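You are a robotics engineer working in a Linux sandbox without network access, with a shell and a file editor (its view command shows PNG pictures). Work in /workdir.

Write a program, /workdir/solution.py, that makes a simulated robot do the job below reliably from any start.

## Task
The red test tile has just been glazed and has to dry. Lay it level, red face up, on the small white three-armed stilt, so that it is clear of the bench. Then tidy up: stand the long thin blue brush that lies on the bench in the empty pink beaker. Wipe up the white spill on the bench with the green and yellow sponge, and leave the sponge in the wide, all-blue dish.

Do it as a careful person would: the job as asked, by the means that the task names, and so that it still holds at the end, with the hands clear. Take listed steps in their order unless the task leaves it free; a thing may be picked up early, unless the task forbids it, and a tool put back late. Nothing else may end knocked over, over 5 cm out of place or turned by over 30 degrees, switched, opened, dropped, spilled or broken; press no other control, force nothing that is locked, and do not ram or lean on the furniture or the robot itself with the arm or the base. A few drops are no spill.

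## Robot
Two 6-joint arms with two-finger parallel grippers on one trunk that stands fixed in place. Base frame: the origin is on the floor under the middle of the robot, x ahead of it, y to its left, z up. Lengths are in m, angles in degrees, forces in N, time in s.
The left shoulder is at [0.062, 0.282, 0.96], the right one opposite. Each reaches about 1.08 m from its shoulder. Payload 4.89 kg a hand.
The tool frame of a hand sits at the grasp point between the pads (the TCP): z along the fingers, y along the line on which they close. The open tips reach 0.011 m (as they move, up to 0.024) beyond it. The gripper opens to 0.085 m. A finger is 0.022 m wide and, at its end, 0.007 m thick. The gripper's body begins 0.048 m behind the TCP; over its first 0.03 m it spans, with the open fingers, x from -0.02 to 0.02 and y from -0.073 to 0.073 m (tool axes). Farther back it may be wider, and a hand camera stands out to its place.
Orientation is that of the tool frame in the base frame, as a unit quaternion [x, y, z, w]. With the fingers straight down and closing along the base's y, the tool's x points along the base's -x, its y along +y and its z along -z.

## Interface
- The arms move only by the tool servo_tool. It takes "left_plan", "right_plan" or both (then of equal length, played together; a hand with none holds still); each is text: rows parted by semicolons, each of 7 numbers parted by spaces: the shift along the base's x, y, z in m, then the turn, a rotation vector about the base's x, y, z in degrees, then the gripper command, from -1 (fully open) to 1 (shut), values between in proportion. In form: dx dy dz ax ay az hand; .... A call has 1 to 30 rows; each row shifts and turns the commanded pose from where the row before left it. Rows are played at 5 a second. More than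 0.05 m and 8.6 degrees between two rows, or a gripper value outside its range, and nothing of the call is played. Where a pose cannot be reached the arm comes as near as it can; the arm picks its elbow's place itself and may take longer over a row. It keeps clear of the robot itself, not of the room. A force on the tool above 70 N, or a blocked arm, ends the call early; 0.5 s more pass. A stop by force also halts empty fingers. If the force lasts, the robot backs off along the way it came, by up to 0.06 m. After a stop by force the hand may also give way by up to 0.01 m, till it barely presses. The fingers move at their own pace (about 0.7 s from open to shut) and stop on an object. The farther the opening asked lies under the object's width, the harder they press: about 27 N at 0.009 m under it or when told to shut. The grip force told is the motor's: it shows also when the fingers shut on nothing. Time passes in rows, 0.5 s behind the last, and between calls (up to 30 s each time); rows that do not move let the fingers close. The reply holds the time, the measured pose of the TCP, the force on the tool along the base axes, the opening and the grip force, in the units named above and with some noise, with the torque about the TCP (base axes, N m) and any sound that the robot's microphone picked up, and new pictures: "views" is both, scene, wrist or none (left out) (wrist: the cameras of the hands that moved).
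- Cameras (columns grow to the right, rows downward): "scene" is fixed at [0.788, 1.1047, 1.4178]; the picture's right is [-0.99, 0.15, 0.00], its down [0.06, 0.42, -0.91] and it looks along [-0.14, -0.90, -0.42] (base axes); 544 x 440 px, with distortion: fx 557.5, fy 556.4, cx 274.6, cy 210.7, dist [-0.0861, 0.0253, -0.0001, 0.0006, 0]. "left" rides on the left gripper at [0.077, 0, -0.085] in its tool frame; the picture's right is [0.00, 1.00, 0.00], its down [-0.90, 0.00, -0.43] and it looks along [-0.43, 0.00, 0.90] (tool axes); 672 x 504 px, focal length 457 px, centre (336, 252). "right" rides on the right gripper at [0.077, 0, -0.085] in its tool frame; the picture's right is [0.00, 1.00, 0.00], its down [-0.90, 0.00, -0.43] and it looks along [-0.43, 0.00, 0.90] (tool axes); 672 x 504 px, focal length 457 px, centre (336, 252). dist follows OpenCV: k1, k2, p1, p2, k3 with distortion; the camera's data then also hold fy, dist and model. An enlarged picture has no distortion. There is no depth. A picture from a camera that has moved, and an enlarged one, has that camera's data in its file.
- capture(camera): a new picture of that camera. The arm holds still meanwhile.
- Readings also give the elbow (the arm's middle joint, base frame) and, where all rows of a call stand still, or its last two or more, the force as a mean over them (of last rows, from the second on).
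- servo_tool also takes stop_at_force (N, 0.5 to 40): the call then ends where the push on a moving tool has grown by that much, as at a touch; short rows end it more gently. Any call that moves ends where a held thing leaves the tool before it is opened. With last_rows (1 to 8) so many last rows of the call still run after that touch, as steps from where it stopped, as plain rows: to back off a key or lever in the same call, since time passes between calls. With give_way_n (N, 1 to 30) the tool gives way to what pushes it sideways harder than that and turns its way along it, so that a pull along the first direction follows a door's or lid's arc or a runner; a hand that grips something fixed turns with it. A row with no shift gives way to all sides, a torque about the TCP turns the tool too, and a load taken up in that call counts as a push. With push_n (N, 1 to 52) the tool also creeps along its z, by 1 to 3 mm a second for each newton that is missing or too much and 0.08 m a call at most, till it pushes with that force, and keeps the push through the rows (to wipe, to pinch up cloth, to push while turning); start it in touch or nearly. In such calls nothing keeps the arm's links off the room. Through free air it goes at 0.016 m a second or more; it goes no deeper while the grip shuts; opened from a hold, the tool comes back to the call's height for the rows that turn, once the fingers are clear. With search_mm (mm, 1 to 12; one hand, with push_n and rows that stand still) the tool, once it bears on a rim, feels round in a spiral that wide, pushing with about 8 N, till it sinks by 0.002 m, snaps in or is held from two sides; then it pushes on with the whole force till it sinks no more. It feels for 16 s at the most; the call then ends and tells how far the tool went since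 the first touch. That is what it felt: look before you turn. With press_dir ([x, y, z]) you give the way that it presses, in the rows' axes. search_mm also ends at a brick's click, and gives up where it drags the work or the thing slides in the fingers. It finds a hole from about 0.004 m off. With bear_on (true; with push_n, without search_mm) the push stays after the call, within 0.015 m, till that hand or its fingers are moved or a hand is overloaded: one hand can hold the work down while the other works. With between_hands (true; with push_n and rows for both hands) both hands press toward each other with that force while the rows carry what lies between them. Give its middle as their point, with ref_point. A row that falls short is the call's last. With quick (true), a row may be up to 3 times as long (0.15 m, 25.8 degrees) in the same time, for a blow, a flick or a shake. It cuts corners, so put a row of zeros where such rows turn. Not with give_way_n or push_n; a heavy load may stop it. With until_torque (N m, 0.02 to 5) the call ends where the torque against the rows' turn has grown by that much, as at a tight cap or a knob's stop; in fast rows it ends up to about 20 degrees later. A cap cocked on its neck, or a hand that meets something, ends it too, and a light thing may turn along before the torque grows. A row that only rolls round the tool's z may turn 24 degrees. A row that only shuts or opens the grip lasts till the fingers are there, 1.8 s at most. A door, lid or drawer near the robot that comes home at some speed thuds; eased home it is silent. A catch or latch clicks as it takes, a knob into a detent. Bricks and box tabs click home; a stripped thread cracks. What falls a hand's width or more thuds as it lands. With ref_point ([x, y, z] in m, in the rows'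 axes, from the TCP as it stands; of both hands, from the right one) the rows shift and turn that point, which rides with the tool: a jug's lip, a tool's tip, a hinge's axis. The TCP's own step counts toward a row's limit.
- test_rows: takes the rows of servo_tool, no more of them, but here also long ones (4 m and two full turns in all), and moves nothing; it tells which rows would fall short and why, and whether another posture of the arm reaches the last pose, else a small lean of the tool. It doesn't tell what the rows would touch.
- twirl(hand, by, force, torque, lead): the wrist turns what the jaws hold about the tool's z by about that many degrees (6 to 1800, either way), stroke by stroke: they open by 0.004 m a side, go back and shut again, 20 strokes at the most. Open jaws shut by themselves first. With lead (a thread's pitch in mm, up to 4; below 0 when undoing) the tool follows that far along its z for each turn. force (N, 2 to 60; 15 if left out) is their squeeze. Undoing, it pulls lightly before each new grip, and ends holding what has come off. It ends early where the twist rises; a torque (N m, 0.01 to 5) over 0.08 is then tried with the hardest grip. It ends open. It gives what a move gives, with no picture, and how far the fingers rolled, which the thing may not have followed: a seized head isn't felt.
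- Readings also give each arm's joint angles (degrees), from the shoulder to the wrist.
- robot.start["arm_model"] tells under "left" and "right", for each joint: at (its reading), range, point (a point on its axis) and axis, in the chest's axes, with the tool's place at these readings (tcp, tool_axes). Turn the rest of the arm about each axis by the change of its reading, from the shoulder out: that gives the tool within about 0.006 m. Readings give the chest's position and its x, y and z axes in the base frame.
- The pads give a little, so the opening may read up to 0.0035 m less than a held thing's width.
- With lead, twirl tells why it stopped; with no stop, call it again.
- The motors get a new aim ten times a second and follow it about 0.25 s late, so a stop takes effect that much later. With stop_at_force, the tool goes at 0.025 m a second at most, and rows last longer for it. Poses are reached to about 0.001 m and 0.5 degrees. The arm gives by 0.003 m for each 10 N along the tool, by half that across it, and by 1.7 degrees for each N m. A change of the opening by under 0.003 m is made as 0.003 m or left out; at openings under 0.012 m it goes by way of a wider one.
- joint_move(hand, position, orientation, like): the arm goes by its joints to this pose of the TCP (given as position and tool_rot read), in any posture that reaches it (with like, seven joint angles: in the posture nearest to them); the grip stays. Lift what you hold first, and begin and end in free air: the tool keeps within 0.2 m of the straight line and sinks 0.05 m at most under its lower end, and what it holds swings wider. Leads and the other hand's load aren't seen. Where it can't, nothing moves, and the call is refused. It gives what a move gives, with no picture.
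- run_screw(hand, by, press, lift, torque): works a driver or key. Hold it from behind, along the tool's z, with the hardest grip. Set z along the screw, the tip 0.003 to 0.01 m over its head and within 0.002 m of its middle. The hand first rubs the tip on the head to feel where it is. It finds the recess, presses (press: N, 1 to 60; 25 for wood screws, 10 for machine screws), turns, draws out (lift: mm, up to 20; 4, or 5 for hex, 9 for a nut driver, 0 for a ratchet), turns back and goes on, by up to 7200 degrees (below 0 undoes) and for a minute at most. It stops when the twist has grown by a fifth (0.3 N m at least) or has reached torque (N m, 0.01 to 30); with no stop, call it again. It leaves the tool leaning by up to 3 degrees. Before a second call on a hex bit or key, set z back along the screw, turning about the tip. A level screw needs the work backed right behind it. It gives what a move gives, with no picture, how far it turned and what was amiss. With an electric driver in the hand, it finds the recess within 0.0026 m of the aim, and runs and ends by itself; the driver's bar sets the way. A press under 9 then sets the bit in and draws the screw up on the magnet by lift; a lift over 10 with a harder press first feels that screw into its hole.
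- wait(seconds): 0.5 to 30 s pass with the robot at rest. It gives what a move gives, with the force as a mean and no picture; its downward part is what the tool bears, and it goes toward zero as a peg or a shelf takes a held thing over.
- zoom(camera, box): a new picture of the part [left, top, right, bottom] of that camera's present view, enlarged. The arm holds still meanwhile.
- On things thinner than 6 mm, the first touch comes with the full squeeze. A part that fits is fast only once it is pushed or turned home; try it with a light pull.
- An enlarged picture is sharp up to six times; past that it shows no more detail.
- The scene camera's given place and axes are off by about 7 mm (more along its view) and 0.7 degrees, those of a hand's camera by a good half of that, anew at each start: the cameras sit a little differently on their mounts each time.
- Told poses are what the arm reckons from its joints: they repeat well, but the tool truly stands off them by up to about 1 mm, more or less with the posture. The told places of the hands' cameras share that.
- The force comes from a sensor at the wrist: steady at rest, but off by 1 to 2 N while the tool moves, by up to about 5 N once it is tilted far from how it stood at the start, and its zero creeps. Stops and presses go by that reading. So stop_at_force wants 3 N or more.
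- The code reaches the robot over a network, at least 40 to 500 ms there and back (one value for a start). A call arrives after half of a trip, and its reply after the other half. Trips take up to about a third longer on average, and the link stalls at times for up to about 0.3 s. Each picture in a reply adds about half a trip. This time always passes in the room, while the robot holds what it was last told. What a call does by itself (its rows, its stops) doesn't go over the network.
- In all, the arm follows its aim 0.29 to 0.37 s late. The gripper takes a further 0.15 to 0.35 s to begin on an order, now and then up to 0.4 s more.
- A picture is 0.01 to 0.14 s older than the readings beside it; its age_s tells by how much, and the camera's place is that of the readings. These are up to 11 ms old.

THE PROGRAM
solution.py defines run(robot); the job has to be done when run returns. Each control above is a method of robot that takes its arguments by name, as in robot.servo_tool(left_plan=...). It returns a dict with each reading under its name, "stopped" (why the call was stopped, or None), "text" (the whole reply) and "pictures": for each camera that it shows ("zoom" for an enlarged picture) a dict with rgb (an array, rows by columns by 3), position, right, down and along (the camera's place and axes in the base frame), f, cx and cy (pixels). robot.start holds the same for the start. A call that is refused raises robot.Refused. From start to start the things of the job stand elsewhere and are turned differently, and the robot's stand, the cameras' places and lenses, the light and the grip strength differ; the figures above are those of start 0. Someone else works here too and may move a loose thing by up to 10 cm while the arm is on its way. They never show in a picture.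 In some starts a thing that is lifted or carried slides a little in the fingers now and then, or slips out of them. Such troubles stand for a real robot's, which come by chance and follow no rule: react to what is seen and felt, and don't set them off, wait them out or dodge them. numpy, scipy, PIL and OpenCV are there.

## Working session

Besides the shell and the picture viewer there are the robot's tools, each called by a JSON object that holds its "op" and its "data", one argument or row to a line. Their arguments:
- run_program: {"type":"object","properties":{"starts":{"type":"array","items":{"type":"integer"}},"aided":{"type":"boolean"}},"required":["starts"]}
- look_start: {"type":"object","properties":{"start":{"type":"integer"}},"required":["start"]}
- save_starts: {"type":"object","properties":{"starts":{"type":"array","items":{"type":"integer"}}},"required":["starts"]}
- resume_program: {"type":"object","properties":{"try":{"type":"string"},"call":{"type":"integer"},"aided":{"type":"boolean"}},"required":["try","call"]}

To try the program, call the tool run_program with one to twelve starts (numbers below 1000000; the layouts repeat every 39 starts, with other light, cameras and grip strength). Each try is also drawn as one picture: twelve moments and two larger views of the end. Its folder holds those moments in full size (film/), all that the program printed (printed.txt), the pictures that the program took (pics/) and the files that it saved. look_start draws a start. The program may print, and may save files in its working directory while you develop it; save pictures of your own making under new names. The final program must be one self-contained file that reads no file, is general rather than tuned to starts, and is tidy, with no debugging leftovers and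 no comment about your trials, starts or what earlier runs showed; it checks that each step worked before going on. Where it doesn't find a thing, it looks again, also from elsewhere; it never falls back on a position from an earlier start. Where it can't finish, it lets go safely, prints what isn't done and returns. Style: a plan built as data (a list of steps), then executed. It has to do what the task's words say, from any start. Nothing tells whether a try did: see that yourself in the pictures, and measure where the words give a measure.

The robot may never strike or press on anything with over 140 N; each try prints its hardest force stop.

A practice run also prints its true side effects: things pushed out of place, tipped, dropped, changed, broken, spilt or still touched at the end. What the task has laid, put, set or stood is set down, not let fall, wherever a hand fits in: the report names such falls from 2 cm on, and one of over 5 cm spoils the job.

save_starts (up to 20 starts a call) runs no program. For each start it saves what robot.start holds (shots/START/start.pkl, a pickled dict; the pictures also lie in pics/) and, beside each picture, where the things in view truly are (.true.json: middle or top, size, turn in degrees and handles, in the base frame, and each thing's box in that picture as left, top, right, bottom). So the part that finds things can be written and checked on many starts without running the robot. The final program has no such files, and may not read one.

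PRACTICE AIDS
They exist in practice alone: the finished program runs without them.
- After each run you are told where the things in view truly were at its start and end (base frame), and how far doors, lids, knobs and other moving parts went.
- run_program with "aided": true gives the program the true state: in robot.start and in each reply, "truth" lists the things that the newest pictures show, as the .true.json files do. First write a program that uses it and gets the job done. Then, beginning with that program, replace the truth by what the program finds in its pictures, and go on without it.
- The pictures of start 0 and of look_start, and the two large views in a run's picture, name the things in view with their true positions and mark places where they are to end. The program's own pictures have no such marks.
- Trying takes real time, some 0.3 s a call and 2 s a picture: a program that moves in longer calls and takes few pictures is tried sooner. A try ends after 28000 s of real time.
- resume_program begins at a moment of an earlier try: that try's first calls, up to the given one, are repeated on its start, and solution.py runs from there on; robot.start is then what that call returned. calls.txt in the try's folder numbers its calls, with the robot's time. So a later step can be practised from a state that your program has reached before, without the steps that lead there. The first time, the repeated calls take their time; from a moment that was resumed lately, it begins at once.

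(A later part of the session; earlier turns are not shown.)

```bash
cd /workdir/dev; cat parts/30_world.py parts/40_arm.py
```

```text
# ---------------------------------------------------------------- the workshop

def block(x0, x1, y0, y1, top, bottom=0.0):
    """A solid is (x, y, yaw, half length, half width, corner radius, bottom, top)."""
    return ((x0 + x1) / 2, (y0 + y1) / 2, 0, (x1 - x0) / 2, (y1 - y0) / 2, 0, bottom, top)


def post(x, y, radius, top, bottom=0.0):
    return (x, y, 0, 0, 0, radius, bottom, top)


def lever(foot, tip, y, radius):
    """A rod that leans from foot (x, height) to tip, as a stack of posts."""
    ends = line(foot, tip, 7)
    return [post((a[0] + b[0]) / 2, y, radius, b[1], a[1]) for a, b in zip(ends, ends[1:])]


# The fittings of the bench, measured from the middle of the extruder's front edge.
FITTINGS = np.array([
    # extruder
    block(0, 0.203, -0.082, 0.082, 0.006), block(0, 0.203, -0.061, 0.061, 0.12),
    block(0.01, 0.195, -0.035, 0.035, 0.215), block(0.045, 0.195, -0.03, 0.03, 0.335),
    post(0.07, 0, 0.012, 0.385), *lever((0.105, 0.29), (0.01, 0.58), -0.043, 0.02),
    # tile press
    block(-0.005, 0.195, 0.195, 0.365, 0.017), block(0.013, 0.136, 0.218, 0.342, 0.033),
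    post(0.162, 0.223, 0.015, 0.21), post(0.162, 0.337, 0.015, 0.21),
    block(0.038, 0.113, 0.23, 0.33, 0.105, 0.088), block(0.045, 0.145, 0.252, 0.308, 0.21, 0.145),
    block(0.142, 0.182, 0.205, 0.355, 0.21, 0.155), post(0.075, 0.28, 0.011, 0.26),
    *lever((0.11, 0.162), (0.025, 0.475), 0.238, 0.018),
    # banding wheel, pug mill, wedging slab with its lumps and jars, clay scraps, back board
    post(0.08, 0.55, 0.08, 0.085), post(0.08, 0.55, 0.112, 0.085, 0.05),
    block(-0.02, 0.19, -0.8, -0.223, 0.045), block(-0.03, 0.27, -0.9, -0.37, 0.35),
    block(-0.335, 0.27, 0.72, 1.2, 0.022), block(-0.3, 0.27, 0.81, 1.2, 0.14),
    post(-0.31, -0.37, 0.035, 0.06), post(-0.24, -0.47, 0.045, 0.06), block(-0.16, -0.05, -0.54, -0.42, 0.06),
    block(0.27, 0.4, -1.2, 1.2, 0.17),
])
WORK_AREA = np.array([-0.42, 0.24, -0.44, 0.75])
BENCH_TOP = block(0.25, 2, -2, 2, 0, -BENCH)
BODIES = {
    "tile": block(-0.035, 0.035, -0.025, 0.025, 0.018),
    "stilt": post(0, 0, 0.031, STILT_HEIGHT),
    "brush": block(-0.1, 0.1, -0.004, 0.004, 0.008),
    "brush standing": post(0, 0, 0.09, 0.2, 0.1),
    "beaker": post(0, 0, BEAKER_RADIUS, BEAKER_HEIGHT),
    "sponge": block(-0.045, 0.045, -0.03, 0.03, SPONGE[2]),
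    "sponge upturned": block(-0.045, 0.045, -0.03, 0.03, SPONGE[2]),
    "sponge on edge": block(-0.045, 0.045, -0.016, 0.016, SPONGE[1]),
    "dish": post(0, 0, DISH_RADIUS, DISH_HEIGHT),
    "pan": post(0, 0, 0.031, 0.022),
    "spill": post(0, 0, 0.055, 0.0005),
    "plaque": block(-0.033, 0.033, -0.033, 0.033, 0.015),
}
SEATS = {"tile": ("stilt", STILT_HEIGHT), "sponge": ("dish", DISH_FLOOR)}


def distance(points, solids):
    """From each point to the nearest of the solids; below zero inside one."""
    x, y, yaw, half_x, half_y, radius, bottom, top = np.array(solids, np.float32).T
    points = points.astype(np.float32)
    dx, dy, height = points[..., 0, None] - x, points[..., 1, None] - y, points[..., 2, None] - BENCH
    cos, sin = np.cos(np.radians(yaw)), np.sin(np.radians(yaw))
    u, v = np.abs(dx * cos + dy * sin) - half_x, np.abs(dy * cos - dx * sin) - half_y

    def beyond(a, b):
        return np.sqrt(np.maximum(a, 0) ** 2 + np.maximum(b, 0) ** 2) + np.minimum(np.maximum(a, b), 0)

    return beyond(beyond(u, v) - radius, np.maximum(bottom - height, height - top)).min(-1)


class World:
    """What is known of the bench: where the extruder stands, and where and how the loose things lie."""

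    def __init__(self):
        self.anchor = None
        self.places, self.looks = {}, {}

    def note(self, name, look, place):
        self.places[name], self.looks[name] = place, look

    def shape(self, name):
        return SHAPES[self.looks[name]]

    def body(self, name):
        return BODIES[self.looks[name]]

    @property
    def area(self):
        return WORK_AREA + np.repeat(self.anchor[:2], 2)

    def over_bench(self, poses):
        return poses[..., 0] > self.area[0] + 0.06

    def seat(self, name):
        """What a thing lies on, and how high above the bench."""
        base, height = SEATS.get(name, (None, 0))
        if base in self.places and name in self.places and apart(self.places[name], self.places[base]) < 0.04:
            return base, height
        return "bench", 0.0

    def frame(self, name):
        return bench_frame(self.places[name], self.seat(name)[1])

    def is_caught(self, name):
        """Whether the thing is the sponge and has a corner squeezed under a machine."""
        rim = outline(rectangle(-SPONGE[0] / 2, SPONGE[0] / 2, SPONGE[1] / 2), 0.008, 30)[0]
        return self.looks[name] == "sponge" and distance(located(self.frame(name), rim), self.fittings()).min() < -0.002

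    def fittings(self):
        return [] if self.anchor is None else list(FITTINGS + np.pad(self.anchor[:2], (0, 6)))

    def things(self, without=()):
        return [(*place, *self.body(name)[3:]) for name, place in self.places.items() if name not in without]

    def solids(self, without=()):
        return self.fittings() + self.things(without) + ([] if "bench" in without else [BENCH_TOP])

    def clearance(self, linkage, poses, front, touching=()):
        """The free room round an arm at each pose; below zero where it can't be there.

        front holds the balls of the fingers and their load, which may meet what is in touching.
        """
        shape, poses = poses.shape[:-1], poses.reshape(-1, 6)
        slack, links = linkage.posture(poses)
        room = 0.006 + 0.002 * slack
        for parts, without in ((moved_balls(hand_frame(poses), front), touching), (links, ())):
            rows = room > -0.01
            gaps = distance(parts[rows, :, :3], self.solids(without)) - parts[rows, :, 3]
            room[rows] = np.minimum(room[rows], gaps.min(-1))
        return room.reshape(shape)

    def exposure(self, poses, load):
        """How bad it would be for a load to fall from each pose: its height, and more over other things."""
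        if load is None:
            return np.zeros(poses.shape[:-1])
        middles = (hand_frame(poses) @ load.frame)[..., :3, 3]
        gaps = distance(middles * (1, 1, 0) + BENCH * UP, self.solids(("bench", "stilt", "dish")))
        return middles[..., 2] - BENCH + 0.1 * ramp(gaps, 0.07, 0.02)

    def route(self, linkage, start, goal, front, load):
        """Poses to go through from start to goal, on a short way that keeps its distance and a load low."""
        nodes = [start, goal]
        for end in (start, goal):
            for via in (shifted(end, 0.025 * UP), shifted(end, 0.05 * UP), shifted(end, 0.14 * UP),
                        backed(end, 0.08), backed(end, 0.2)):
                nodes += [via, shifted(via, (-0.15, 0, 0)), np.array([*via[:3], *(start + goal - end)[3:]])]
        random = np.random.default_rng(0)
        nodes = np.vstack([nodes, shifted(line(start, goal, 120), (-0.06, 0, 0.06))
                           + random.normal(size=(120, 6)) * (0.1, 0.08, 0.06, 40, 20, 4)])
        room = self.clearance(linkage, nodes, front)
        usable = (room > 0.012) & (self.over_bench(nodes) if load else True)
        usable[:2] = True
        nodes, room = nodes[usable], room[usable]
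        costs = travel_cost(nodes[:, None], nodes) + 0.05
        tried = set()
        while len(tried) < 1500:
            lengths, before = dijkstra(costs, indices=0, return_predecessors=True)
            if np.isinf(lengths[1]):
                break
            path = [1]
            while path[0]:
                path.insert(0, before[path[0]])
            untried = [leg for leg in zip(path, path[1:]) if leg not in tried]
            if not untried:
                return nodes[path[1:]]
            for a, b in untried:
                tried.add((a, b))
                leg = line(nodes[a], nodes[b], int(costs[a, b] / 0.012))
                along = self.clearance(linkage, leg, front)
                passable = along.min() >= min(room[a], room[b], 0.012) - 0.002
                risk = 60 * np.maximum(0.04 - along, 0) + 6 * np.maximum(self.exposure(leg, load) - 0.06, 0)
                costs[a, b] *= 1 + risk.mean() if passable else np.inf
        raise Trouble("there is no free way for the arm")


def travel_cost(a, b):
    return np.linalg.norm((np.asarray(a) - b) * (1, 1, 1, 0.002, 0.004, 0.004), axis=-1)


# ---------------------------------------------------------------- moving an arm

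@dataclass
class Load:
    """A held thing: its frame in the tool's, and the opening read when it was gripped."""
    name: str
    frame: np.ndarray
    width: float
    lost: bool = False


class Arm:
    def __init__(self, robot, name):
        self.robot, self.name = robot, name
        self.linkage = Linkage(1 if name == "left" else -1)
        self.opening, self.load, self.mount_error = OPEN, None, np.zeros(3)
        self.read(robot.start)

    def read(self, reply):
        """Take in a reply's readings; gives why the call was stopped, if it was."""
        axes = Rotation.from_quat(reply[f"{self.name}_tool_rot"]).as_matrix()
        self.frame = frame(axes, reply[f"{self.name}_position"])
        self.pose = self.linkage.poses(self.frame)
        self.width = reply[f"{self.name}_grip_width"]
        self.squeeze = reply[f"{self.name}_finger_force"]
        if self.load and "left the tool" in (reply["stopped"] or ""):
            self.load.lost = True
        return reply["stopped"]

    @property
    def front(self):
        return front_balls(self.width, self.load)

    @property
    def holding(self):
        if self.load is None or self.load.lost:
            return False
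        return self.squeeze > 1.5 if self.load.name == "sponge" else self.width > max(self.load.width - 0.004, 0.003)

    def play(self, poses, **options):
        frames = hand_frame(np.vstack([self.pose, poses]))
        turns = Rotation.from_matrix(frames[1:, :3, :3] @ np.swapaxes(frames[:-1, :3, :3], 1, 2))
        rows = np.column_stack([np.diff(frames[:, :3, 3], axis=0), turns.as_rotvec(degrees=True),
                                np.full(len(poses), 1 - 2 * self.opening / OPEN)])
        plan = ";".join(" ".join(f"{value:.5f}" for value in row) for row in rows)
        try:
            return self.read(self.robot.servo_tool(**{f"{self.name}_plan": plan}, **options))
        except self.robot.Refused as refusal:
            raise Trouble(f"a move was refused ({refusal})") from refusal

    def glide(self, goal, stride, **options):
        """Go straight to a pose by so much a row; gives why the arm stopped, if it did."""
        for _ in range(20):
            way = np.abs(goal - self.pose)
            count = int(max(np.linalg.norm(way[:3]) / stride, way[3:].sum() / min(250 * stride, 8))) + 1
            stopped = self.play(line(self.pose, goal, count + 1)[1:31], **options)
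            if stopped or count <= 30:
                return stopped
        return "it makes no headway"

    def move(self, goal, stride=None, **options):
        stopped = self.glide(goal, stride or (0.022 if self.load else 0.04), **options)
        if stopped or travel_cost(self.pose, goal) > 0.015:
            raise Trouble(f"the {self.name} hand did not get to its pose ({stopped or 'it fell short'})")

    def touch(self, goal, force=4, stride=0.0015):
        """Creep toward a pose till the hand meets something; tells whether it did."""
        stopped = self.glide(goal, stride, stop_at_force=force)
        if stopped and "force" not in stopped:
            raise Trouble(f"the {self.name} hand was stopped ({stopped})")
        return bool(stopped)

    def set_opening(self, opening):
        if opening != self.opening:
            self.opening = opening
            self.play([self.pose] * 3)

    def picture(self):
        self.read(self.robot.wait(seconds=0.5))
        return self.robot.capture(camera=self.name)["pictures"][self.name]

    def view(self, of_load=False):
        picture = self.picture()
        return View(picture, self.frame, self.mount_error, finger_balls(self.width) if of_load else self.front)


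def front_balls(opening, load=None):
    """Balls that fill the fingers and what they hold, in the tool frame."""
    carried = [moved_balls(load.frame, LOAD_BALLS[load.name])] if load else []
    return np.vstack([finger_balls(opening), *carried])
```

```bash
cd /workdir/dev; cat parts/50_choose.py
```

```text
# ---------------------------------------------------------------- choosing grips and viewpoints

@dataclass
class Handling:
    """How a thing is gripped: the openings before, on and asked of it, and the tips' height."""
    approach: float
    width: float
    asked: float
    top: float
    tip_height: float
    yaws: tuple
    pitches: tuple
    along: tuple = (0,)
    rolls: tuple = (0,)
    cost: float = 0.0


TILE_PITCHES = (0, -10, 10, -20, 20, -30, 30)
HANDLINGS = {
    "tile": [Handling(0.070, TILE[1], 0, TILE[2], 0.0012, (0, 180), TILE_PITCHES),
             Handling(OPEN, TILE[0], 0, TILE[2], 0.0012, (90, 270), TILE_PITCHES, cost=0.006)],
    "brush": [Handling(0.026, 0.007, 0, 0.007, 0.0006, (0, 180), TILE_PITCHES, (0.036, 0.026), (0, -7, 7)),
              Handling(0.02, 0.007, 0, 0.007, 0.0004, (0, 180), TILE_PITCHES, (0, -0.03, -0.055, -0.076, 0.05),
                       (0, -7, 7, -13, 13), cost=0.01)],
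    "sponge": [Handling(0.078, 0.046, 0.040, SPONGE[2], 0.010, (0, 180), tuple(range(-40, 41, 10)), (0, -0.01, 0.01))],
}


@dataclass
class Grip:
    """A tool frame in the frame of the thing that it grips."""
    handling: Handling
    frame: np.ndarray
    cost: float

    @property
    def standoff(self):
        """How far the hand is drawn back when its tips are just clear of the thing."""
        return (self.handling.top - self.handling.tip_height + 0.016) / -self.frame[2, 2]


def grips_on(name):
    """The ways to grip a thing, with the pads' bearing part where it is meant to be."""
    grips = []
    for handling in HANDLINGS[name]:
        pad = pad_points(handling.width)
        for yaw, pitch, roll, along in grid(handling.yaws, handling.pitches, handling.rolls, handling.along):
            tool = hand_frame((0, 0, 0, yaw, pitch, roll))
            tool[2, 3] = handling.tip_height - located(tool, tip_corners(handling.width))[:, 2].min()
            points = located(tool, pad)
            tool[:2, 3] = (along, 0) - points[points[:, 2] < handling.top, :2].mean(0)
            cost = (handling.cost + 0.001 * abs(roll) + 0.3 * abs(along - handling.along[0])
                    + 0.0001 * abs(pitch) + 0.008 * (pitch / max(handling.pitches)) ** 2)
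            grips.append(Grip(handling, tool, cost))
    return grips


@dataclass
class Goal:
    """The frames at which a thing may be put on a base, and how far the hand comes down and draws back."""
    frames: np.ndarray
    base: str
    hover: float
    retreat: float = 0.05


YAWS = np.arange(-180, 180, 15)
TIGHT_ROOM, LEAST_ROOM, AMPLE_ROOM = 0.003, 0.005, 0.025


def goal_at(base, place):
    """Where the thing that belongs on or in base has to get, given the base's place."""
    places = grid(place[:1], place[1:2], YAWS)
    if base == "beaker":
        lean = frame(turn(1, -70), (-0.014, 0, 0.002)) @ frame(turn(0, (0, -25, 25)))
        standing = lean @ frame(origin=(BRUSH_LENGTH / 2, 0, -BRUSH_RADIUS))
        return Goal((bench_frame(places, BEAKER_FLOOR)[:, None] @ standing).reshape(-1, 4, 4), base, 0.125, 0.14)
    height, hover = {"stilt": (STILT_HEIGHT, 0.015), "dish": (DISH_FLOOR, 0.035)}.get(base, (0, 0.02))
    return Goal(bench_frame(places, height), base, hover)


def room_to_grip(world, arm, name, grip):
    """The pose for a grip, and the free room on the way in to it."""
    pose = arm.linkage.poses(world.frame(name) @ grip.frame)
    way = line(pose, backed(pose, grip.standoff + 0.015), 4)
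    front = finger_balls(grip.handling.approach)
    return pose, world.clearance(arm.linkage, way, front, (name, world.seat(name)[0], "bench", "spill")).min()


def room_to_put(world, arm, load, goal):
    """The poses that put a load at a goal's frames, and the free room on the way down to each."""
    poses = arm.linkage.poses(goal.frames @ np.linalg.inv(load.frame))
    ways = np.stack([shifted(poses, share * goal.hover * UP) for share in (0, 0.5, 1)]
                    + [backed(poses, share * goal.retreat) for share in (0.5, 1)], 1)
    front = np.vstack([front_balls(load.width, load), finger_balls(load.width + 0.025)])
    room = world.clearance(arm.linkage, ways, front, (load.name, goal.base, "bench", "spill")).min(1)
    if goal.base == "beaker":
        room = np.minimum(room, 2 * (poses[:, 2] - BENCH - BEAKER_HEIGHT - 0.008))
    return poses, room


def best_grip(world, arms, name, goals):
    """The arm and grip with the most room, both where the thing lies and at all its goals."""
    if world.is_caught(name) or world.looks[name] == "sponge on edge":
        return None
    options = [(room_to_grip(world, arm, name, grip), arm, grip) for arm in arms for grip in grips_on(name)]
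    options = [(min(room, AMPLE_ROOM), grip.cost + 0.004 * travel_cost(pose, arm.pose), arm, grip)
               for (pose, room), arm, grip in options if room > LEAST_ROOM]
    best, best_merit = None, -np.inf
    for room, cost, arm, grip in sorted(options, key=lambda option: option[1] - option[0]):
        if room - cost <= best_merit:
            break
        load = Load(name, np.linalg.inv(grip.frame), grip.handling.width)
        room = min([room] + [room_to_put(world, arm, load, goal)[1].max() for goal in goals])
        if room > LEAST_ROOM and room - cost > best_merit:
            best, best_merit = (arm, grip), room - cost
    return best


def pinches_on(body, opening, roll_cost):
    """Rough holds that do for drawing a soft thing along the bench: tool frames in its frame, and their costs.

    The tips are down at the bench, so that the thing can't roll out under them.
    """
    skews, pitches, rolls, alongs, asides, ends = grid(
        np.arange(-45, 46, 7.5), np.arange(-60, 61, 7.5), np.arange(-18, 19, 6),
        (0, -0.01, 0.01, -0.02, 0.02, -0.03, 0.03), (0, -0.007, 0.007), (0, 180)).T
    tools = hand_frame(np.column_stack([np.zeros((len(skews), 3)), skews + ends, pitches, rolls]))
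    tips = np.vstack([tip_corners(width) for width in (opening, 0.06, 0.04, 0.02)])
    tools[:, 2, 3] = 0.002 - located(tools, tips)[..., 2].min(1)
    pads = located(tools, pad_points(0.03)[::7])
    bearing = pads[..., 2:] < body[-1]
    tools[:, :2, 3] = np.column_stack([alongs, asides]) - (pads[..., :2] * bearing).sum(1) / bearing.sum(1)
    fingers = moved_balls(frame(origin=BENCH * UP) @ tools, finger_balls(opening))
    gaps = (distance(fingers[..., :3], [body]) - fingers[..., 3]).min(1)
    costs = (0.00025 * np.abs(skews) + 0.0001 * np.abs(pitches) + roll_cost * np.abs(rolls)
             + 0.2 * np.abs(asides) + 15 * alongs ** 2 + np.maximum(0.003 - gaps, 0))
    return tools[gaps > -0.002], costs[gaps > -0.002]


def ways_out(world, name):
    """Shifts that take a thing along the bench into the open, the best first."""
    place = world.places[name]
    lengths, bearings = grid(np.arange(0.12, 0.33, 0.04), np.arange(110, 251, 5)).T
    shifts = lengths[:, None] * turn(2, bearings)[..., 0]
    lying = moved_balls(bench_frame(place), LOAD_BALLS[name])
    swept = lying[:, :3] + np.linspace(0.15, 1, 10)[:, None, None, None] * shifts[:, None]
    gaps = (np.minimum(distance(swept, world.fittings()) + 0.012, distance(swept, world.things((name,))) - 0.012)
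            - lying[:, 3]).min(-1)
    merits = np.minimum(gaps[-1], 0.06) + 3 * np.minimum(gaps.min(0), 0.02) - 0.1 * apart(place + shifts, (0.6, -0.1))
    return [shifts[i] for i in np.argsort(-merits) if gaps[:, i].min() > min(0, gaps[0].max() - 0.004)]


def best_pull(world, arms, name):
    """An arm, its opening and its poses for drawing a soft thing out: before the pinch, at it and at the end."""
    def room_at(arm, opening, poses):
        return world.clearance(arm.linkage, poses, finger_balls(opening), (name, "bench", "spill"))

    options = []
    for opening in (OPEN, 0.07):
        tools, costs = pinches_on(world.body(name), opening, 0.0012 if world.is_caught(name) else 0.0004)
        for arm in arms:
            poses = arm.linkage.poses(world.frame(name) @ tools)
            entries = backed(poses, (world.body(name)[-1] + 0.008) / -tools[:, 2, 2, None])
            room = np.full(len(poses), 0.015)
            for share in (0, 0.5, 1):
                rows = room > TIGHT_ROOM
                room[rows] = np.minimum(room[rows], room_at(arm, opening, (poses + share * (entries - poses))[rows]))
            merits = 2.5 * room - costs - 0.002 * travel_cost(poses, arm.pose)
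            options += [(merits[i], room[i], arm, opening, entries[i], poses[i])
                        for i in np.flatnonzero(room > TIGHT_ROOM)]
    shifts = ways_out(world, name)
    for _, room, arm, opening, entry, pose in sorted(options, key=lambda option: -option[0])[:100]:
        for shift in shifts:
            if room_at(arm, opening, line(pose, shifted(pose, shift), 16)).min() > max(0.75 * room, TIGHT_ROOM):
                return arm, opening, entry, pose, shifted(pose, shift)
    raise Trouble(f"the {name} is out of reach")


def best_nudge(world, arms, name):
    """An arm, and the poses between which its shut fingers push over the sponge that stands on edge."""
    options = []
    for side, yaw, pitch in grid((1, -1), YAWS[::3], (0, -20, 20)):
        landed = moved_balls(world.frame(name) @ frame(origin=(0, -side * 0.055, 0)), LOAD_BALLS[name])
        gap = (distance(landed[:, :3], world.solids((name, "bench", "spill"))) - landed[:, 3]).min()
        way = hand_frame([(0, side * y, 0.045, yaw, pitch, 0) for y in np.linspace(0.04, -0.035, 5)])
        for arm in arms:
            poses = arm.linkage.poses(world.frame(name) @ way @ frame(origin=(0, 0, -tip_reach(0))))
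            room = min(world.clearance(arm.linkage, poses, finger_balls(0), (name,)).min(), gap, AMPLE_ROOM)
            if room > LEAST_ROOM:
                options.append((room + 0.02 * side - 0.004 * travel_cost(poses[0], arm.pose), arm, poses[0], poses[-1]))
    return max(options, key=lambda option: option[0])[1:] if options else None


def open_place(world, name, near):
    """A place on the bench for a thing, near a point and well clear of everything else."""
    x0, x1, y0, y1 = world.area
    places = grid(np.arange(x0 + 0.13, x1, 0.02), np.arange(y0, y1, 0.02), (0,))
    gaps = distance(places + BENCH * UP, world.solids((name, "bench")))
    return places[np.argmax(np.minimum(gaps, BODIES[name][3] + 0.055) - 0.15 * apart(places, near))]


def best_viewpoint(world, arm, points, reach, subject=None, near=None, attitudes=None, unlike=()):
    """The pose from which an arm's camera sees points best from about reach away, and its merit.

    The pose keeps close to near, if given, and looks from another side than the eyes in unlike.
    """
    if attitudes is None:
        attitudes = grid(YAWS[::2], (-25, -10, 5, 20, 35), (0,))
    aims = grid((6, 15, 24), (0, -12, 12, -24, 24) if arm.load else (0,), reach * np.array([0.8, 1, 1.25, 1.6][0 if arm.load else 1:]))
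    targets = CAMERA_AT + (turn(1, -aims[:, 0]) @ turn(0, aims[:, 1]))[..., 2] * aims[:, 2:]
    axes = hand_frame(np.pad(attitudes, ((0, 0), (3, 0))))[:, None, :3, :3]
    frames = frame(axes, points.mean(0) - (axes @ targets[..., None])[..., 0]).reshape(-1, 4, 4)
    poses = arm.linkage.poses(frames)
    room = world.clearance(arm.linkage, poses, arm.front)
    usable = (room > 0.012) & (world.over_bench(poses) if arm.load else True)
    if not usable.any():
        return None, -np.inf
    frames, poses, room = frames[usable], poses[usable], room[usable]
    rays = located(np.linalg.inv(frames), points) - CAMERA_AT
    right, down, along = np.moveaxis(rays @ CAMERA_AXES, -1, 0)
    seen = (np.abs(right) < 0.68 * along) & (np.abs(down) < 0.5 * along)
    front = arm.front[:, :3] - CAMERA_AT
    passing = dot(front, front) - (rays @ front.T) ** 2 / dot(rays, rays)[..., None]
    seen &= (passing > (1.2 * arm.front[:, 3]) ** 2).all(-1)
    eyes = located(frames, CAMERA_AT[None])
    solids = world.solids((subject, "bench", "spill"))
    seen &= np.all([distance(points + share * (eyes - points), solids) > 0.003
                    for share in (0.05, 0.12, 0.2, 0.3, 0.4, 0.5, 0.6, 0.75)], 0)
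    sights = eyes[:, 0] - points.mean(0)
    lengths = np.linalg.norm(sights, axis=1)
    merit = (2.5 * seen.mean(1) + 4 * np.minimum(room, 0.05) - 0.25 * lengths / reach + 0.6 * sights[:, 2] / lengths
             - (0.4 * travel_cost(poses, arm.pose) if near is None else 0.6 * travel_cost(poses, near)))
    merit -= 3 * world.exposure(poses, arm.load)
    for eye in unlike:
        earlier = (eye - points.mean(0)) / np.linalg.norm(eye - points.mean(0))
        merit -= 0.5 * ramp(sights @ earlier / lengths, 0.75, 1)
    return poses[np.argmax(merit)], merit.max()


def wiping_way(world, arm, stain, overshoot):
    """Poses that take the held sponge to and fro over the stained points, and their free room."""
    options = []
    for yaw in YAWS:
        turned = bench_frame((*stain.mean(0)[:2], yaw))
        local = located(np.linalg.inv(turned), stain)[:, :2]
        inset = np.array(SPONGE[:2]) / 2 - (overshoot, 0.03 + overshoot / 2)
        low, high = local.min(0) + inset, local.max(0) - inset
        low, high = np.minimum(low, (low + high) / 2), np.maximum(high, (low + high) / 2)
        lanes = np.linspace(low[0], high[0], int((high[0] - low[0]) / 0.03) + 2)
        corners = [(x, y, 0) for x in lanes for y in (low[1], high[1], low[1])]
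        poses = arm.linkage.poses(turned @ frame(origin=corners) @ np.linalg.inv(arm.load.frame))
        way = np.vstack([line(a, b, 4) for a, b in zip(poses, poses[1:])])
        room = world.clearance(arm.linkage, way, arm.front, ("bench", "spill")).min()
        options.append((min(room, 0.04) - 0.02 * travel_cost(poses[0], arm.pose), poses, room))
    return max(options, key=lambda option: option[0])[1:]
```

```bash
cd /workdir/dev; cat parts/60_worker.py
```

```text
# ---------------------------------------------------------------- the work

JOB_THINGS = ("tile", "stilt", "brush", "beaker", "sponge", "dish", "spill")
BYSTANDERS = ("pan", "plaque")


def around(place, reach):
    return np.repeat(place[:2], 2) + reach * np.array([-1, 1, -1, 1])


def disc(place, radius, cell, height=0.0):
    """Points that fill a level disc round a place."""
    span = np.arange(-radius, radius + cell / 2, cell)
    points = grid(span + place[0], span + place[1], (BENCH + height,))
    return points[apart(points, place) <= radius]


def some(points, count=17):
    return points[np.linspace(0, len(points) - 1, count).astype(int)]


class Worker:
    def __init__(self, robot):
        self.robot, self.world = robot, World()
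        self.arms = self.left, self.right = Arm(robot, "left"), Arm(robot, "right")
        self.finished, self.last_seen = set(), np.zeros(3)
        self.stain, self.whiteness = None, None

    # ---- getting about

    def go(self, arm, pose):
        if travel_cost(arm.pose, pose) > 0.002:
            for via in self.world.route(arm.linkage, arm.pose, pose, arm.front, arm.load):
                arm.move(via)

    def park(self, arm):
        self.go(arm, np.array([0.38, 0.47 * arm.linkage.side, 1.25, 0, 0, 0]))

    def travel(self, arm, pose):
        """Take one hand to a pose, with the other out of its way."""
        self.park(self.right if arm is self.left else self.left)
        self.go(arm, pose)

    # ---- looking

    def get_bearings(self):
        """Calibrate the hand cameras and find the extruder, which tells where all fittings are."""
        for arm, y in ((self.left, 0.14), (self.right, -0.14)):
            pictures = [self.robot.start["pictures"][arm.name]]
            self.travel(arm, np.array([0.48, y, 1.24, 0, 0, 0]))
            arm.mount_error = mount_error(pictures + [arm.picture()], arm.frame)
        shape = SHAPES["extruder"]
        for arm, y, yaw in ((self.right, -0.13, 0), (self.right, -0.3, 15), (self.left, 0.05, -15)):
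            self.travel(arm, np.array([0.5, y, 1.22, yaw, 15, 0]))
            place, score = find(shape, arm.view(), (0.5, 1.3, -0.5, 0.2), seeds=4)
            if score > shape.enough:
                break
        else:
            raise Trouble("the bench's machines are not to be seen")
        for _ in range(2):
            ahead = min(place[0] - 0.24, self.right.pose[0] + 0.16)
            self.travel(self.right, np.array([ahead, place[1], 1.14, 0, 15, 0]))
            closer, score = find(shape, self.right.view(), around(place, 0.3), seeds=4)
            place = closer if score > shape.enough else place
        self.world.anchor = place

    def view_of(self, points, reach, arms=None, **options):
        """A view of some points, by that one of the arms which can see them best."""
        arms = arms or [arm for arm in self.arms if arm.load] or self.arms
        options = [(*best_viewpoint(self.world, arm, some(points), reach, **options), arm) for arm in arms]
        pose, _, arm = max(options, key=lambda option: option[1])
        if pose is None:
            raise Trouble("no hand can get a view")
        self.travel(arm, pose)
        return arm.view()

    def view_from_near(self, arm, points, near, **options):
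        """A view by an arm that stays close to the pose that it is to work from."""
        level = arm.load and arm.load.name != "brush"
        attitudes = near[3:] + grid((0, -20, 20), (0,) if level else (0, -15, 15, -30, 30, -45, 45), (0,))
        return self.view_of(points, 0.2, [arm], near=near, attitudes=attitudes, **options)

    def outline_of(self, name):
        """The points that a camera has to see to find a thing."""
        return located(self.world.frame(name), np.vstack([probe.less for probe in self.world.shape(name).probes]))

    def spot(self, view, name, area):
        """Note where a thing is if it shows in a view, even in part; tells whether it does."""
        shape, view = self.world.shape(name), view.lowered(self.world.seat(name)[1])
        look, place, score = recognise(name, view, area)
        near, fit = refit(shape, view, self.world.places[name])
        share = view.match(shape.probes, bench_frame(near))[1]
        if fit > shape.enough * max(share, 0.55) and not score > max(fit, shape.enough):
            look, place = self.world.looks[name], near
        elif score <= shape.enough:
            return False
        self.world.note(name, look, place)
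        return True

    def survey(self, wanted, everywhere=False):
        """Look over the bench patch by patch, and then again from elsewhere, till all wanted is found."""
        if self.world.anchor is None:
            self.get_bearings()
        x0, x1, y0, y1 = self.world.area
        patches = grid(np.linspace(x0, x1, 5)[1::2], np.linspace(y0, y1, 9)[1::2], (0,))
        order = patches[:, 1] + 0.1 * patches[:, 0] if everywhere else apart(patches, self.last_seen)
        eyes = [[] for _ in patches]
        scores = {name: SHAPES[name].enough for name in (*wanted, *BYSTANDERS) if name not in self.world.places}
        for index in np.tile(np.argsort(order), 3):
            if all(name in self.world.places for name in wanted) and (all(eyes) or not everywhere):
                return
            points = disc(patches[index], 0.17, 0.04, 0.01)
            view = self.view_of(points[distance(points, self.world.fittings()) > 0.005], 0.42, unlike=eyes[index])
            eyes[index].append(view.eye)
            for name in scores:
                look, place, score = recognise(name, view, self.world.area)
                if score > scores[name]:
                    self.world.note(name, look, place)
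                    scores[name] = score
        missing = [name for name in wanted if name not in self.world.places]
        if missing:
            raise Trouble(f"the {' and the '.join(missing)} can't be found")

    def forget(self, name):
        self.last_seen = self.world.places.pop(name)

    def locate(self, name, view, arm=None):
        """Bring a thing's place up to date from a view, else from round about; tells how far it was off."""
        before = self.world.places[name]
        area, unseen, eyes = around(before, 0.22), disc(before, 0.13, 0.03), [view.eye]
        for other in set(self.world.places) - self.finished - {name, "spill"}:
            if self.world.looks[other] in SHAPES and apart(self.world.places[other], before) < 0.2:
                self.spot(view, other, area)
        while not self.spot(view, name, area):
            if len(eyes) > 3:
                self.forget(name)
                raise Trouble(f"the {name} is no longer where it was")
            if arm and arm.load:
                view = self.view_from_near(arm, unseen, arm.pose, subject=name, unlike=eyes)
            else:
                view = self.view_of(unseen, 0.33, subject=name, unlike=eyes)
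            eyes.append(view.eye)
        print("locate", name, len(eyes), (self.world.places[name] - before).round(4))
        return float(apart(self.world.places[name], before)) if len(eyes) == 1 else np.inf

    def look_at(self, name, reach=0.25):
        return self.view_of(self.outline_of(name), reach, subject=name)

    def recheck(self, name):
        return self.locate(name, self.look_at(name))

    # ---- taking hold

    def hold(self, name, bases):
        """The arm that holds a thing in such a way that it can take it to each of the bases."""
        looked = False
        for _ in range(9):
            self.survey(bases)
            for arm in self.arms:
                if arm.load and arm.load.name == name:
                    return arm
            self.survey([name])
            choice = best_grip(self.world, self.arms, name, [goal_at(base, self.world.places[base]) for base in bases])
            if choice:
                self.pick(name, *choice)
            elif looked:
                self.bring_closer(name, (0.6, self.world.places[bases[-1]][1] / 3))
            else:
                self.recheck(bases[-1])
                self.recheck(name)
                looked = True
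        raise Trouble(f"no good grip on the {name} was found")

    def bring_closer(self, name, near):
        """Get a thing to an open place that both arms reach: lifted there, or else drawn out."""
        goal = goal_at("bench", open_place(self.world, name, near))
        choice = best_grip(self.world, self.arms, name, [goal])
        if choice:
            if self.pick(name, *choice):
                self.lower(choice[0], goal)
        elif name == "sponge":
            nudge = self.world.looks[name] == "sponge on edge" and best_nudge(self.world, self.arms, name)
            if nudge:
                self.push_over(*nudge)
            else:
                self.draw_out(name)
            self.recheck(name)
        else:
            raise Trouble(f"the {name} is out of reach")

    def draw_out(self, name):
        """Pinch the sponge low down and draw it along the bench into the open.

        If it is caught, a firm grip and a short tug free it first; a firm grip would roll it over on a longer way.
        """
        arm, _, entry, _, _ = best_pull(self.world, self.arms, name)
        if self.locate(name, self.view_from_near(arm, self.outline_of(name), entry, subject=name)) > 0.02:
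            return
        arm, opening, entry, pose, end = best_pull(self.world, [arm], name)
        arm.set_opening(opening)
        self.travel(arm, entry)
        if arm.touch(pose, force=10, stride=0.004) and arm.pose[2] > pose[2] + 0.006:
            raise Trouble(f"the fingers met something on their way to the {name}")
        stopped = None
        if self.world.is_caught(name):
            arm.set_opening(0.016)
            stopped = arm.glide(pose + (end - pose) * 0.07 / apart(pose, end), 0.005)
        if not stopped:
            arm.set_opening(1.35 * self.world.body(name)[4])
            arm.glide(end, 0.008)
        self.world.places[name] = self.world.places[name] + (*(arm.pose - pose)[:2], 0)
        arm.set_opening(opening)
        arm.move(shifted(arm.pose, (entry - pose)[:3]), stride=0.008)
        arm.set_opening(OPEN)

    def push_over(self, arm, start, end):
        arm.set_opening(0)
        self.travel(arm, shifted(start, 0.035 * UP))
        if not arm.touch(start, stride=0.004):
            arm.touch(end, force=8, stride=0.004)
        arm.move(shifted(arm.pose, 0.05 * UP), stride=0.012)
        arm.set_opening(OPEN)

    def pick(self, name, arm, grip):
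        """Grip a thing and lift it; False if it turns out to lie elsewhere, so that the grip is to be chosen anew."""
        handling = grip.handling
        pose, room = room_to_grip(self.world, arm, name, grip)
        arm.set_opening(OPEN)
        for close in (False, True):
            hover = backed(pose, grip.standoff)
            if close:
                arm.set_opening(handling.approach)
                self.travel(arm, hover)
            view = arm.view() if close else self.view_from_near(arm, self.outline_of(name), hover, subject=name)
            moved, earlier = self.locate(name, view), pose
            pose, room = room_to_grip(self.world, arm, name, grip)
            if moved > 0.015 or abs(pose[3] - earlier[3]) > 12 or room < TIGHT_ROOM or self.world.is_caught(name):
                return False
        arm.move(backed(pose, grip.standoff))
        self.reach_down(arm, pose, name)
        arm.set_opening(handling.asked)
        arm.load = Load(name, np.linalg.inv(arm.frame) @ self.world.frame(name), handling.width)
        self.forget(name)
        if not arm.holding or abs(arm.width - handling.width) > (0.012 if handling.asked else 0.0045):
            arm.load = None
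            raise Trouble(f"the fingers missed the {name}")
        arm.move(shifted(arm.pose, 0.025 * UP), stride=0.005)
        self.check_load(arm)
        return True

    def reach_down(self, arm, pose, name):
        """Bring the open fingers round a thing; for a thin one, they feel for the bench first."""
        tips = located(hand_frame(pose), tip_corners(arm.opening))[:, 2].min() - BENCH
        thin = tips < 0.008
        stop = shifted(pose, (0.004 - tips) * UP) if thin else pose
        if arm.touch(stop, stride=0.004):
            if arm.pose[2] > max(pose[2], stop[2]) + 0.003:
                raise Trouble(f"the fingers met something on their way to the {name}")
            pose = shifted(arm.pose, max(tips, 0.001) * UP) if thin else arm.pose
        elif thin and arm.touch(shifted(pose, -(tips + 0.003) * UP), stride=0.001):
            print("felt", name, round(arm.pose[2] + tips - pose[2], 4))
            pose[2] = np.clip(arm.pose[2] + tips, pose[2] - 0.0015, pose[2] + 0.002)
        arm.move(pose, stride=0.003)

    def check_load(self, arm):
        """Make sure that the load is still held, and see how it sits in the fingers now."""
        load, view = arm.load, arm.view(of_load=True)
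        if not arm.holding:
            raise Trouble(f"the {load.name} has slipped out")
        shape, held = self.world.shape(load.name), arm.frame @ load.frame
        pads = arm.frame @ frame(origin=(0, 0, tip_reach(arm.width) - 0.004))
        seen, score = fit_in_space(shape, [view], held, pads, (0.002, 0, 0.002, 0, 3, 0))
        before, share = view.match(shape.probes, held[None])
        print("load", load.name, arm.width, arm.squeeze, before.round(2), share.round(2), round(score, 2), (pose_of(np.linalg.inv(pads) @ seen @ np.linalg.inv(held) @ pads @ hand_frame(np.zeros(6)))[[0, 2, 4]] * (1000, 1000, 1)).round(1))

    # ---- putting down

    def pose_for(self, arm, goal):
        poses, room = room_to_put(self.world, arm, arm.load, goal)
        if room.max() < TIGHT_ROOM:
            raise Trouble(f"the {arm.load.name} can't be put down as it is held")
        merit = np.minimum(room, AMPLE_ROOM) - 0.02 * travel_cost(poses, arm.pose)
        return poses[np.argmax(merit - (room < min(room.max(), 0.012)))]

    def put(self, name, base):
        """Take a thing to its base, which is looked at once more just before it is set down."""
        arm = self.hold(name, [base])
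        for _ in range(4):
            goal = goal_at(base, self.world.places[base])
            hover = shifted(self.pose_for(arm, goal), goal.hover * UP)
            if self.locate(base, self.view_from_near(arm, self.outline_of(base), hover, subject=base), arm) < 0.02:
                return self.lower(arm, goal_at(base, self.world.places[base]))
        raise Trouble(f"the {base} is not seen in the same place twice")

    def lower(self, arm, goal):
        """Set the load down by touch, let go and draw back."""
        name = arm.load.name
        self.travel(arm, shifted(self.pose_for(arm, goal), goal.hover * UP))
        self.check_load(arm)
        pose = self.pose_for(arm, goal)
        arm.move(shifted(pose, goal.hover * UP))
        blocked = arm.touch(shifted(pose, 0.01 * UP), stride=0.005)
        met = blocked or arm.touch(shifted(pose, -0.004 * UP), force=3, stride=0.001)
        print("lower", name, blocked, met, round(arm.pose[2] - pose[2], 4))
        if blocked or (not met and goal.base == "stilt"):
            arm.move(shifted(pose, goal.hover * UP), stride=0.01)
            raise Trouble(f"the {name} did not come down on the {goal.base} as it should")
        place = place_of(arm.frame @ arm.load.frame)
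        arm.set_opening(0.075 if name == "sponge" else min(arm.width + 0.022, OPEN))
        arm.load, self.world.places[name] = None, place
        if goal.base == "beaker":
            self.world.note(name, "brush standing", self.world.places["beaker"])
        arm.move(backed(arm.pose, goal.retreat), stride=0.012)
        arm.set_opening(OPEN)

    def free_hands(self):
        """After trouble: draw the hands back, set down what they still hold, and open them."""
        for arm in self.arms:
            arm.read(self.robot.wait(seconds=0.5))
            if arm.holding:
                arm.glide(shifted(arm.pose, 0.02 * UP), 0.005)
                self.lower(arm, goal_at("bench", open_place(self.world, arm.load.name, arm.pose)))
            else:
                if arm.load:
                    self.last_seen, arm.load = arm.pose, None
                arm.set_opening(min(arm.width + 0.02, OPEN))
                if arm.pose[2] < BENCH + 0.1:
                    arm.glide(backed(arm.pose, 0.05), 0.01)
                arm.set_opening(OPEN)

    # ---- wiping

    def see_stain(self):
        """Look at the whole of the spill's place, and note the points that are white."""
        unseen = disc(self.world.places["spill"], 0.075, 0.002)
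        unseen = unseen[distance(unseen, self.world.solids(("spill", "bench"))) > 0.01]
        count, stain, eyes = len(unseen), [], []
        while len(unseen) > 0.03 * count and len(eyes) < 4:
            loaded = [arm for arm in self.arms if arm.load]
            view = (self.view_from_near(loaded[0], unseen, loaded[0].pose, unlike=eyes) if loaded
                    else self.view_of(unseen, 0.28, unlike=eyes))
            eyes.append(view.eye)
            white = np.min([view.sample("white", unseen + 0.0015 * way) for way in circle(1, 0, 4)[1]], 0)
            if self.whiteness is None:
                self.whiteness = np.nanpercentile(white, 85)
            stain.append(unseen[white > 0.55 * self.whiteness])
            unseen = unseen[np.isnan(white)]
        self.stain = np.vstack(stain)
        print("stain", len(self.stain), len(unseen), count, len(eyes), self.whiteness)

    def wipe(self, name, base):
        """Press the sponge on the bench and take it to and fro over what is still white."""
        self.survey([base])
        if self.stain is None:
            self.see_stain()
        arm = self.hold(name, [base, "dish"])
        for overshoot in (0.02, 0.01, 0.0):
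            way, room = wiping_way(self.world, arm, self.stain, overshoot)
            if room > LEAST_ROOM:
                break
        else:
            raise Trouble("there is no room to wipe")
        self.travel(arm, shifted(way[0], 0.02 * UP))
        self.check_load(arm)
        arm.touch(shifted(way[0], -0.006 * UP), force=6)
        sunk = arm.pose[2] - way[0, 2]
        print("wipe", round(sunk, 4), len(way))
        for pose in way[1:]:
            arm.move(shifted(pose, sunk * UP), stride=0.012)
        arm.move(shifted(arm.pose, 0.03 * UP), stride=0.008)

    # ---- checking the results

    def rests_level(self, name, base):
        """Seen from two sides, the tile is level, clear of the bench and over the stilt's middle."""
        views = [self.look_at(name, 0.18)]
        self.locate(name, views[0])
        views.append(self.view_of(self.outline_of(name), 0.18, subject=name, unlike=[views[0].eye]))
        guess = self.world.frame(name)
        seen, score = fit_in_space(SHAPES[name], views, guess, guess, (0.002, 0.002, 0.002, 2, 2, 2))
        height, off = seen[2, 3] - BENCH, apart(seen[:3, 3], self.world.places[base])
        tilt = np.degrees(np.arccos(min(seen[2, 2], 1)))
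        print("level", round(score, 2), round(height, 4), round(off, 4), round(tilt, 1))
        return score > 0.4 and height > 0.002 and tilt < 8 and off < 0.012

    def stands_in(self, name, base):
        """Seen from above, the blue handle shows in the mouth of the beaker."""
        view = self.look_at(base)
        self.locate(base, view)
        mouth = disc(self.world.places[base], BEAKER_RADIUS - 0.005, 0.001, BEAKER_HEIGHT)
        blue = np.sum(view.sample("blue", mouth) > 0.3)
        print("blue", blue)
        if blue > 40:
            return True
        self.forget(name)
        return False

    def is_clean(self, name, base):
        self.see_stain()
        return len(self.stain) < 5

    def lies_in(self, name, base):
        view = self.look_at(name)
        self.locate(name, view)
        self.spot(view, base, around(self.world.places[base], 0.2))
        print("in dish", apart(self.world.places[name], self.world.places[base]))
        return apart(self.world.places[name], self.world.places[base]) < 0.02


# ---------------------------------------------------------------- the plan

@dataclass
class Step:
    aim: str
    action: callable
    check: callable
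    things: tuple
    attempts: int = 8


PLAN = [
    Step("lay the tile level on the stilt", Worker.put, Worker.rests_level, ("tile", "stilt")),
    Step("stand the brush in the beaker", Worker.put, Worker.stands_in, ("brush", "beaker")),
    Step("wipe up the spill", Worker.wipe, Worker.is_clean, ("sponge", "spill")),
    Step("leave the sponge in the dish", Worker.put, Worker.lies_in, ("sponge", "dish")),
]


def attempt(action, *arguments):
    """Run an action; gives whether it went without trouble, and its result."""
    try:
        return True, action(*arguments)
    except Trouble as trouble:
        print(f"Trouble: {trouble}.")
        return False, None


def carry_out(worker, step):
    """Work at a step till its check confirms it; tells whether it did."""
    worker.finished -= set(step.things)
    for _ in range(step.attempts):
        smooth, _ = attempt(step.action, worker, *step.things)
        if smooth:
            smooth, confirmed = attempt(step.check, worker, *step.things)
            if confirmed:
                return True
        if not smooth:
            attempt(worker.free_hands)
    attempt(worker.free_hands)
    return False


def run(robot):
    worker = Worker(robot)
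    attempt(worker.survey, JOB_THINGS, True)
    for step in PLAN:
        if not carry_out(worker, step):
            print(f"Not done: {step.aim}.")
        elif step.action is Worker.put:
            worker.finished |= set(step.things)
    for arm in worker.arms:
        attempt(worker.park, arm)
```

```bash
cd /workdir/dev; cat debug.py build.sh exp.sh tplan.py tscene.py events.py; ls . ..
```

```text
# ---- development wrapper
import pickle as _pickle, time as _time, traceback as _tb, builtins as _b
_LOG = open("log.txt", "w")
_REC = []
def print(*a, **k):
    _b.print(f"[{len(_REC)}]", *a, file=_LOG, flush=True)
class _Spy:
    def __init__(s, r): s.r, s.start, s.Refused = r, r.start, r.Refused
    def __getattr__(s, n):
        f = getattr(s.r, n)
        def g(**k):
            rep = f(**k)
            import sys
            fr, st = sys._getframe(1), []
            while fr and fr.f_code.co_name != 'run':
                st.append(fr.f_code.co_name); fr = fr.f_back
            w = _W[0] if _W else None
            info = dict(stack=st[::-1])
            if w and n == 'capture':
                a = w.left if k['camera'] == 'left' else w.right
                info.update(frame=a.frame, err=a.mount_error, width=a.width, load=a.load and (a.load.name, a.load.frame.copy()), places=dict(w.world.places), anchor=w.world.anchor)
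            rr = {kk: v for kk, v in rep.items() if kk not in ('text', 'pictures')}
            if n == 'capture':
                p = dict(rep['pictures'][k['camera']]); p['rgb'] = cv2.imencode('.png', p['rgb'])[1]; rr['picture'] = p
            if w: info['loads'] = [a.load and (a.load.name, a.load.frame.copy()) for a in w.arms]
            _REC.append((n, k, rr, info))
            if rep.get('stopped') and 'as was asked' not in rep['stopped']: print('STOPPED', rep['stopped'], st[::-1])
            if 'sound' in rep.get('text', ''): print('SOUND', [l for l in rep['text'].split('\n') if 'sound' in l])
            if rep.get('clock', 0) > 950: raise RuntimeError('dev time limit')
            return rep
        return g
_W = []
_init = Worker.__init__
def _init2(self, robot): _init(self, robot); _W[:] = [self]
Worker.__init__ = _init2
_run = run
def run(robot):
    t = _time.time(); c = _time.process_time()
    try:
        _run(_Spy(robot))
    except Exception:
        print(_tb.format_exc()); _b.print(_tb.format_exc().splitlines()[-1])
    finally:
        print('calls', len(_REC), 'pics', sum(r[0] == 'capture' for r in _REC), 'real %.0f cpu %.0f' % (_time.time() - t, _time.process_time() - c), 'clock', [r[2].get('clock') for r in _REC if 'clock' in r[2]][-1:])
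        _pickle.dump(_REC, open('rec.pkl', 'wb'))
cd /workdir; cat dev/parts/*.py > dev/sol.py; cat dev/sol.py dev/debug.py > solution.py
cd /workdir; cat dev/parts/*.py > dev/sol.py; cat dev/sol.py dev/layouts.py dev/$1 dev/debug.py > solution.py
from sol import *
from sheet import load,truth
from tplace import *
import time,sys
class R:
    def __init__(s,i): s.start=load(i)
def setup(i):
    w=Worker(R(i)); T=truth(i); off=OFF[i]
    w.world.anchor=np.array([.69+off[0],-.18+off[1],0])
    for n in N:
        if N[n] in T: w.world.places[n]=tplace(n,T[N[n]])
    w.world.places['spill']=w.world.anchor+(-.21,-.02,0); w.world.looks={n:n for n in w.world.places}
    for a in w.arms: a.pose=np.array([0.38, 0.47 * a.linkage.side, 1.25, 0, 0, 0])
    return w
if __name__=='__main__':
  for i in (map(int,sys.argv[1:]) if sys.argv[1:] else range(39)):
    w=setup(i); W=w.world; out=f'{i:2d}'; t=time.time()
    for n,bases in (('tile',['stilt']),('brush',['beaker']),('sponge',['spill','dish'])):
        G=[goal_at(b,W.places[b]) for b in bases]
        c=best_grip(W,w.arms,n,G)
        if c:
            a,g=c; p,r=room_to_grip(W,a,n,g); L=Load(n,np.linalg.inv(g.frame),g.handling.width)
            out+=f' | {n[:3]} {a.name[0]} p{p[4]:.0f} r{p[5]:.0f} w{g.handling.width*1000:.0f} {r*1000:.0f}/'+'/'.join('%.0f'%(1000*room_to_put(W,a,L,x)[1].max()) for x in G)
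            if n=='brush': out+=' x%.0f y%.0f'%(g.frame[0,3]*1000,pose_of(g.frame)[3])
        else:
            goal=goal_at("bench", open_place(W,n,(0.6,W.places[bases[-1]][1]/3))); c=best_grip(W,w.arms,n,[goal])
            if c: out+=f' | {n[:3]} RELAY {c[0].name[0]} {pose_of(c[1].frame)[[0,4,5]].round(2)} to {goal.frames[0,:2,3].round(2)} {room_to_grip(W,c[0],n,c[1])[1]*1000:.0f}'
            elif n=='sponge':
                try: a,s,e=best_drag(W,w.arms,n); out+=f' | DRAG {a.name[0]} p{s[4]:.0f} {(e-s)[:2].round(2)}'
                except Trouble as e: out+=' | NODRAG'
            else: out+=f' | {n} NONE'
        W.places[n]=W.places[bases[-1]]
        if n=='brush': W.looks['brush']='brush standing'
    print(out,'%.0fs'%(time.time()-t))
from tplan import *
from mont import *
ims=[];out=[]
for i in range(39):
    w=setup(i); p=dict(w.robot.start['pictures']['scene'])
    if i==0: print({k:v for k,v in p.items() if k!='rgb'})
    K=lambda fy:np.array([[p['f'],0,p['cx']-.5],[0,fy,p['cy']-.5],[0,0,1]])
    p['rgb']=cv2.undistort(p['rgb'],K(p['fy']),np.array(p['dist']),None,K(p['f']))
    t=time.time(); v=View(p,frame(),np.zeros(3),np.zeros((0,4)))
    b=w.world.places['beaker']; pl,sc=find(SHAPES['beaker'],v,around(b,.15))
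    others=max(find(SHAPES['beaker'],v,around(b+d,.05))[1] for d in [(.08,0,0),(-.08,0,0),(0,.08,0),(0,-.08,0)])
    out.append(f"{i}: {sc:.2f} {((pl-b)[:2]*1000).round().astype(int).tolist() if pl is not None else None} o{others:.2f}")
    c=v.project(np.array([[b[0],b[1],BENCH+.05]]))[0].astype(int); im=cv2.copyMakeBorder(p['rgb'],100,100,100,100,0)[c[1]+20:c[1]+180,c[0]+20:c[0]+180]; ims.append(lab(np.ascontiguousarray(im),str(i)))
print(' | '.join(out)); mont(ims,8,'/workdir/view/rec.png',1)
from sol import *
from rec import rec
from tplace import *
import sys,glob,pickle
for d in sorted(sum([glob.glob(f'/workdir/runs/{b}*') for b in sys.argv[1:]],[])):
    R=pickle.load(open(d+'/rec.pkl','rb')); out=[]; last={}; handled=set()
    for j,(n,k,r,i) in enumerate(R):
        for l in i.get('loads',[]):
            if l: handled.add(l[0])
        if 'drag' in i['stack'] or 'draw_out' in i['stack']: handled.add('sponge')
        if n!='capture': continue
        T={t['name']:t for t in r.get('truth',[])}
        if i.get('load') and N[i['load'][0]] in T and 'check_load' in i['stack']:
            nm=i['load'][0]; c=np.array(T[N[nm]]['centre']); loc=located(np.linalg.inv(i['frame']@i['load'][1]),c[None])[0]-(0,0,{'tile':.0045,'brush':.0035,'sponge':.016}[nm])
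            out.append(f"{j}:{nm[:2]}{(loc*1000).round().astype(int).tolist()}".replace(' ',''))
        for nm,m in N.items():
            if m in T:
                c=np.array(T[m]['centre'])
                if nm in last and nm not in handled and np.linalg.norm(c-last[nm])>.004: out.append(f'{j}:MOVED {nm} {(c-last[nm]).round(3)}')
                last[nm]=c
    print(d[-11:],' '.join(out))
.:
base.py
build.sh
calls.py
debug.py
ed.py
events.py
exp.sh
exp_a.py
exp_b.py
exp_c.py
fing.py
lay.py
layouts.py
m2.py
mont.py
multi.py
offs.py
parts
rec.py
sheet.py
sol.py
t1.py
tab.py
tcal.py
tex.py
tfind.py
tgap.py
tlook.py
tplace.py
tplan.py
tpull.py
tpull2.py
tri.py
tscene.py
tsp.py
tyel.py
vis0.py

..:
dev
pics
runs
shots
solution.py
start0
view
```

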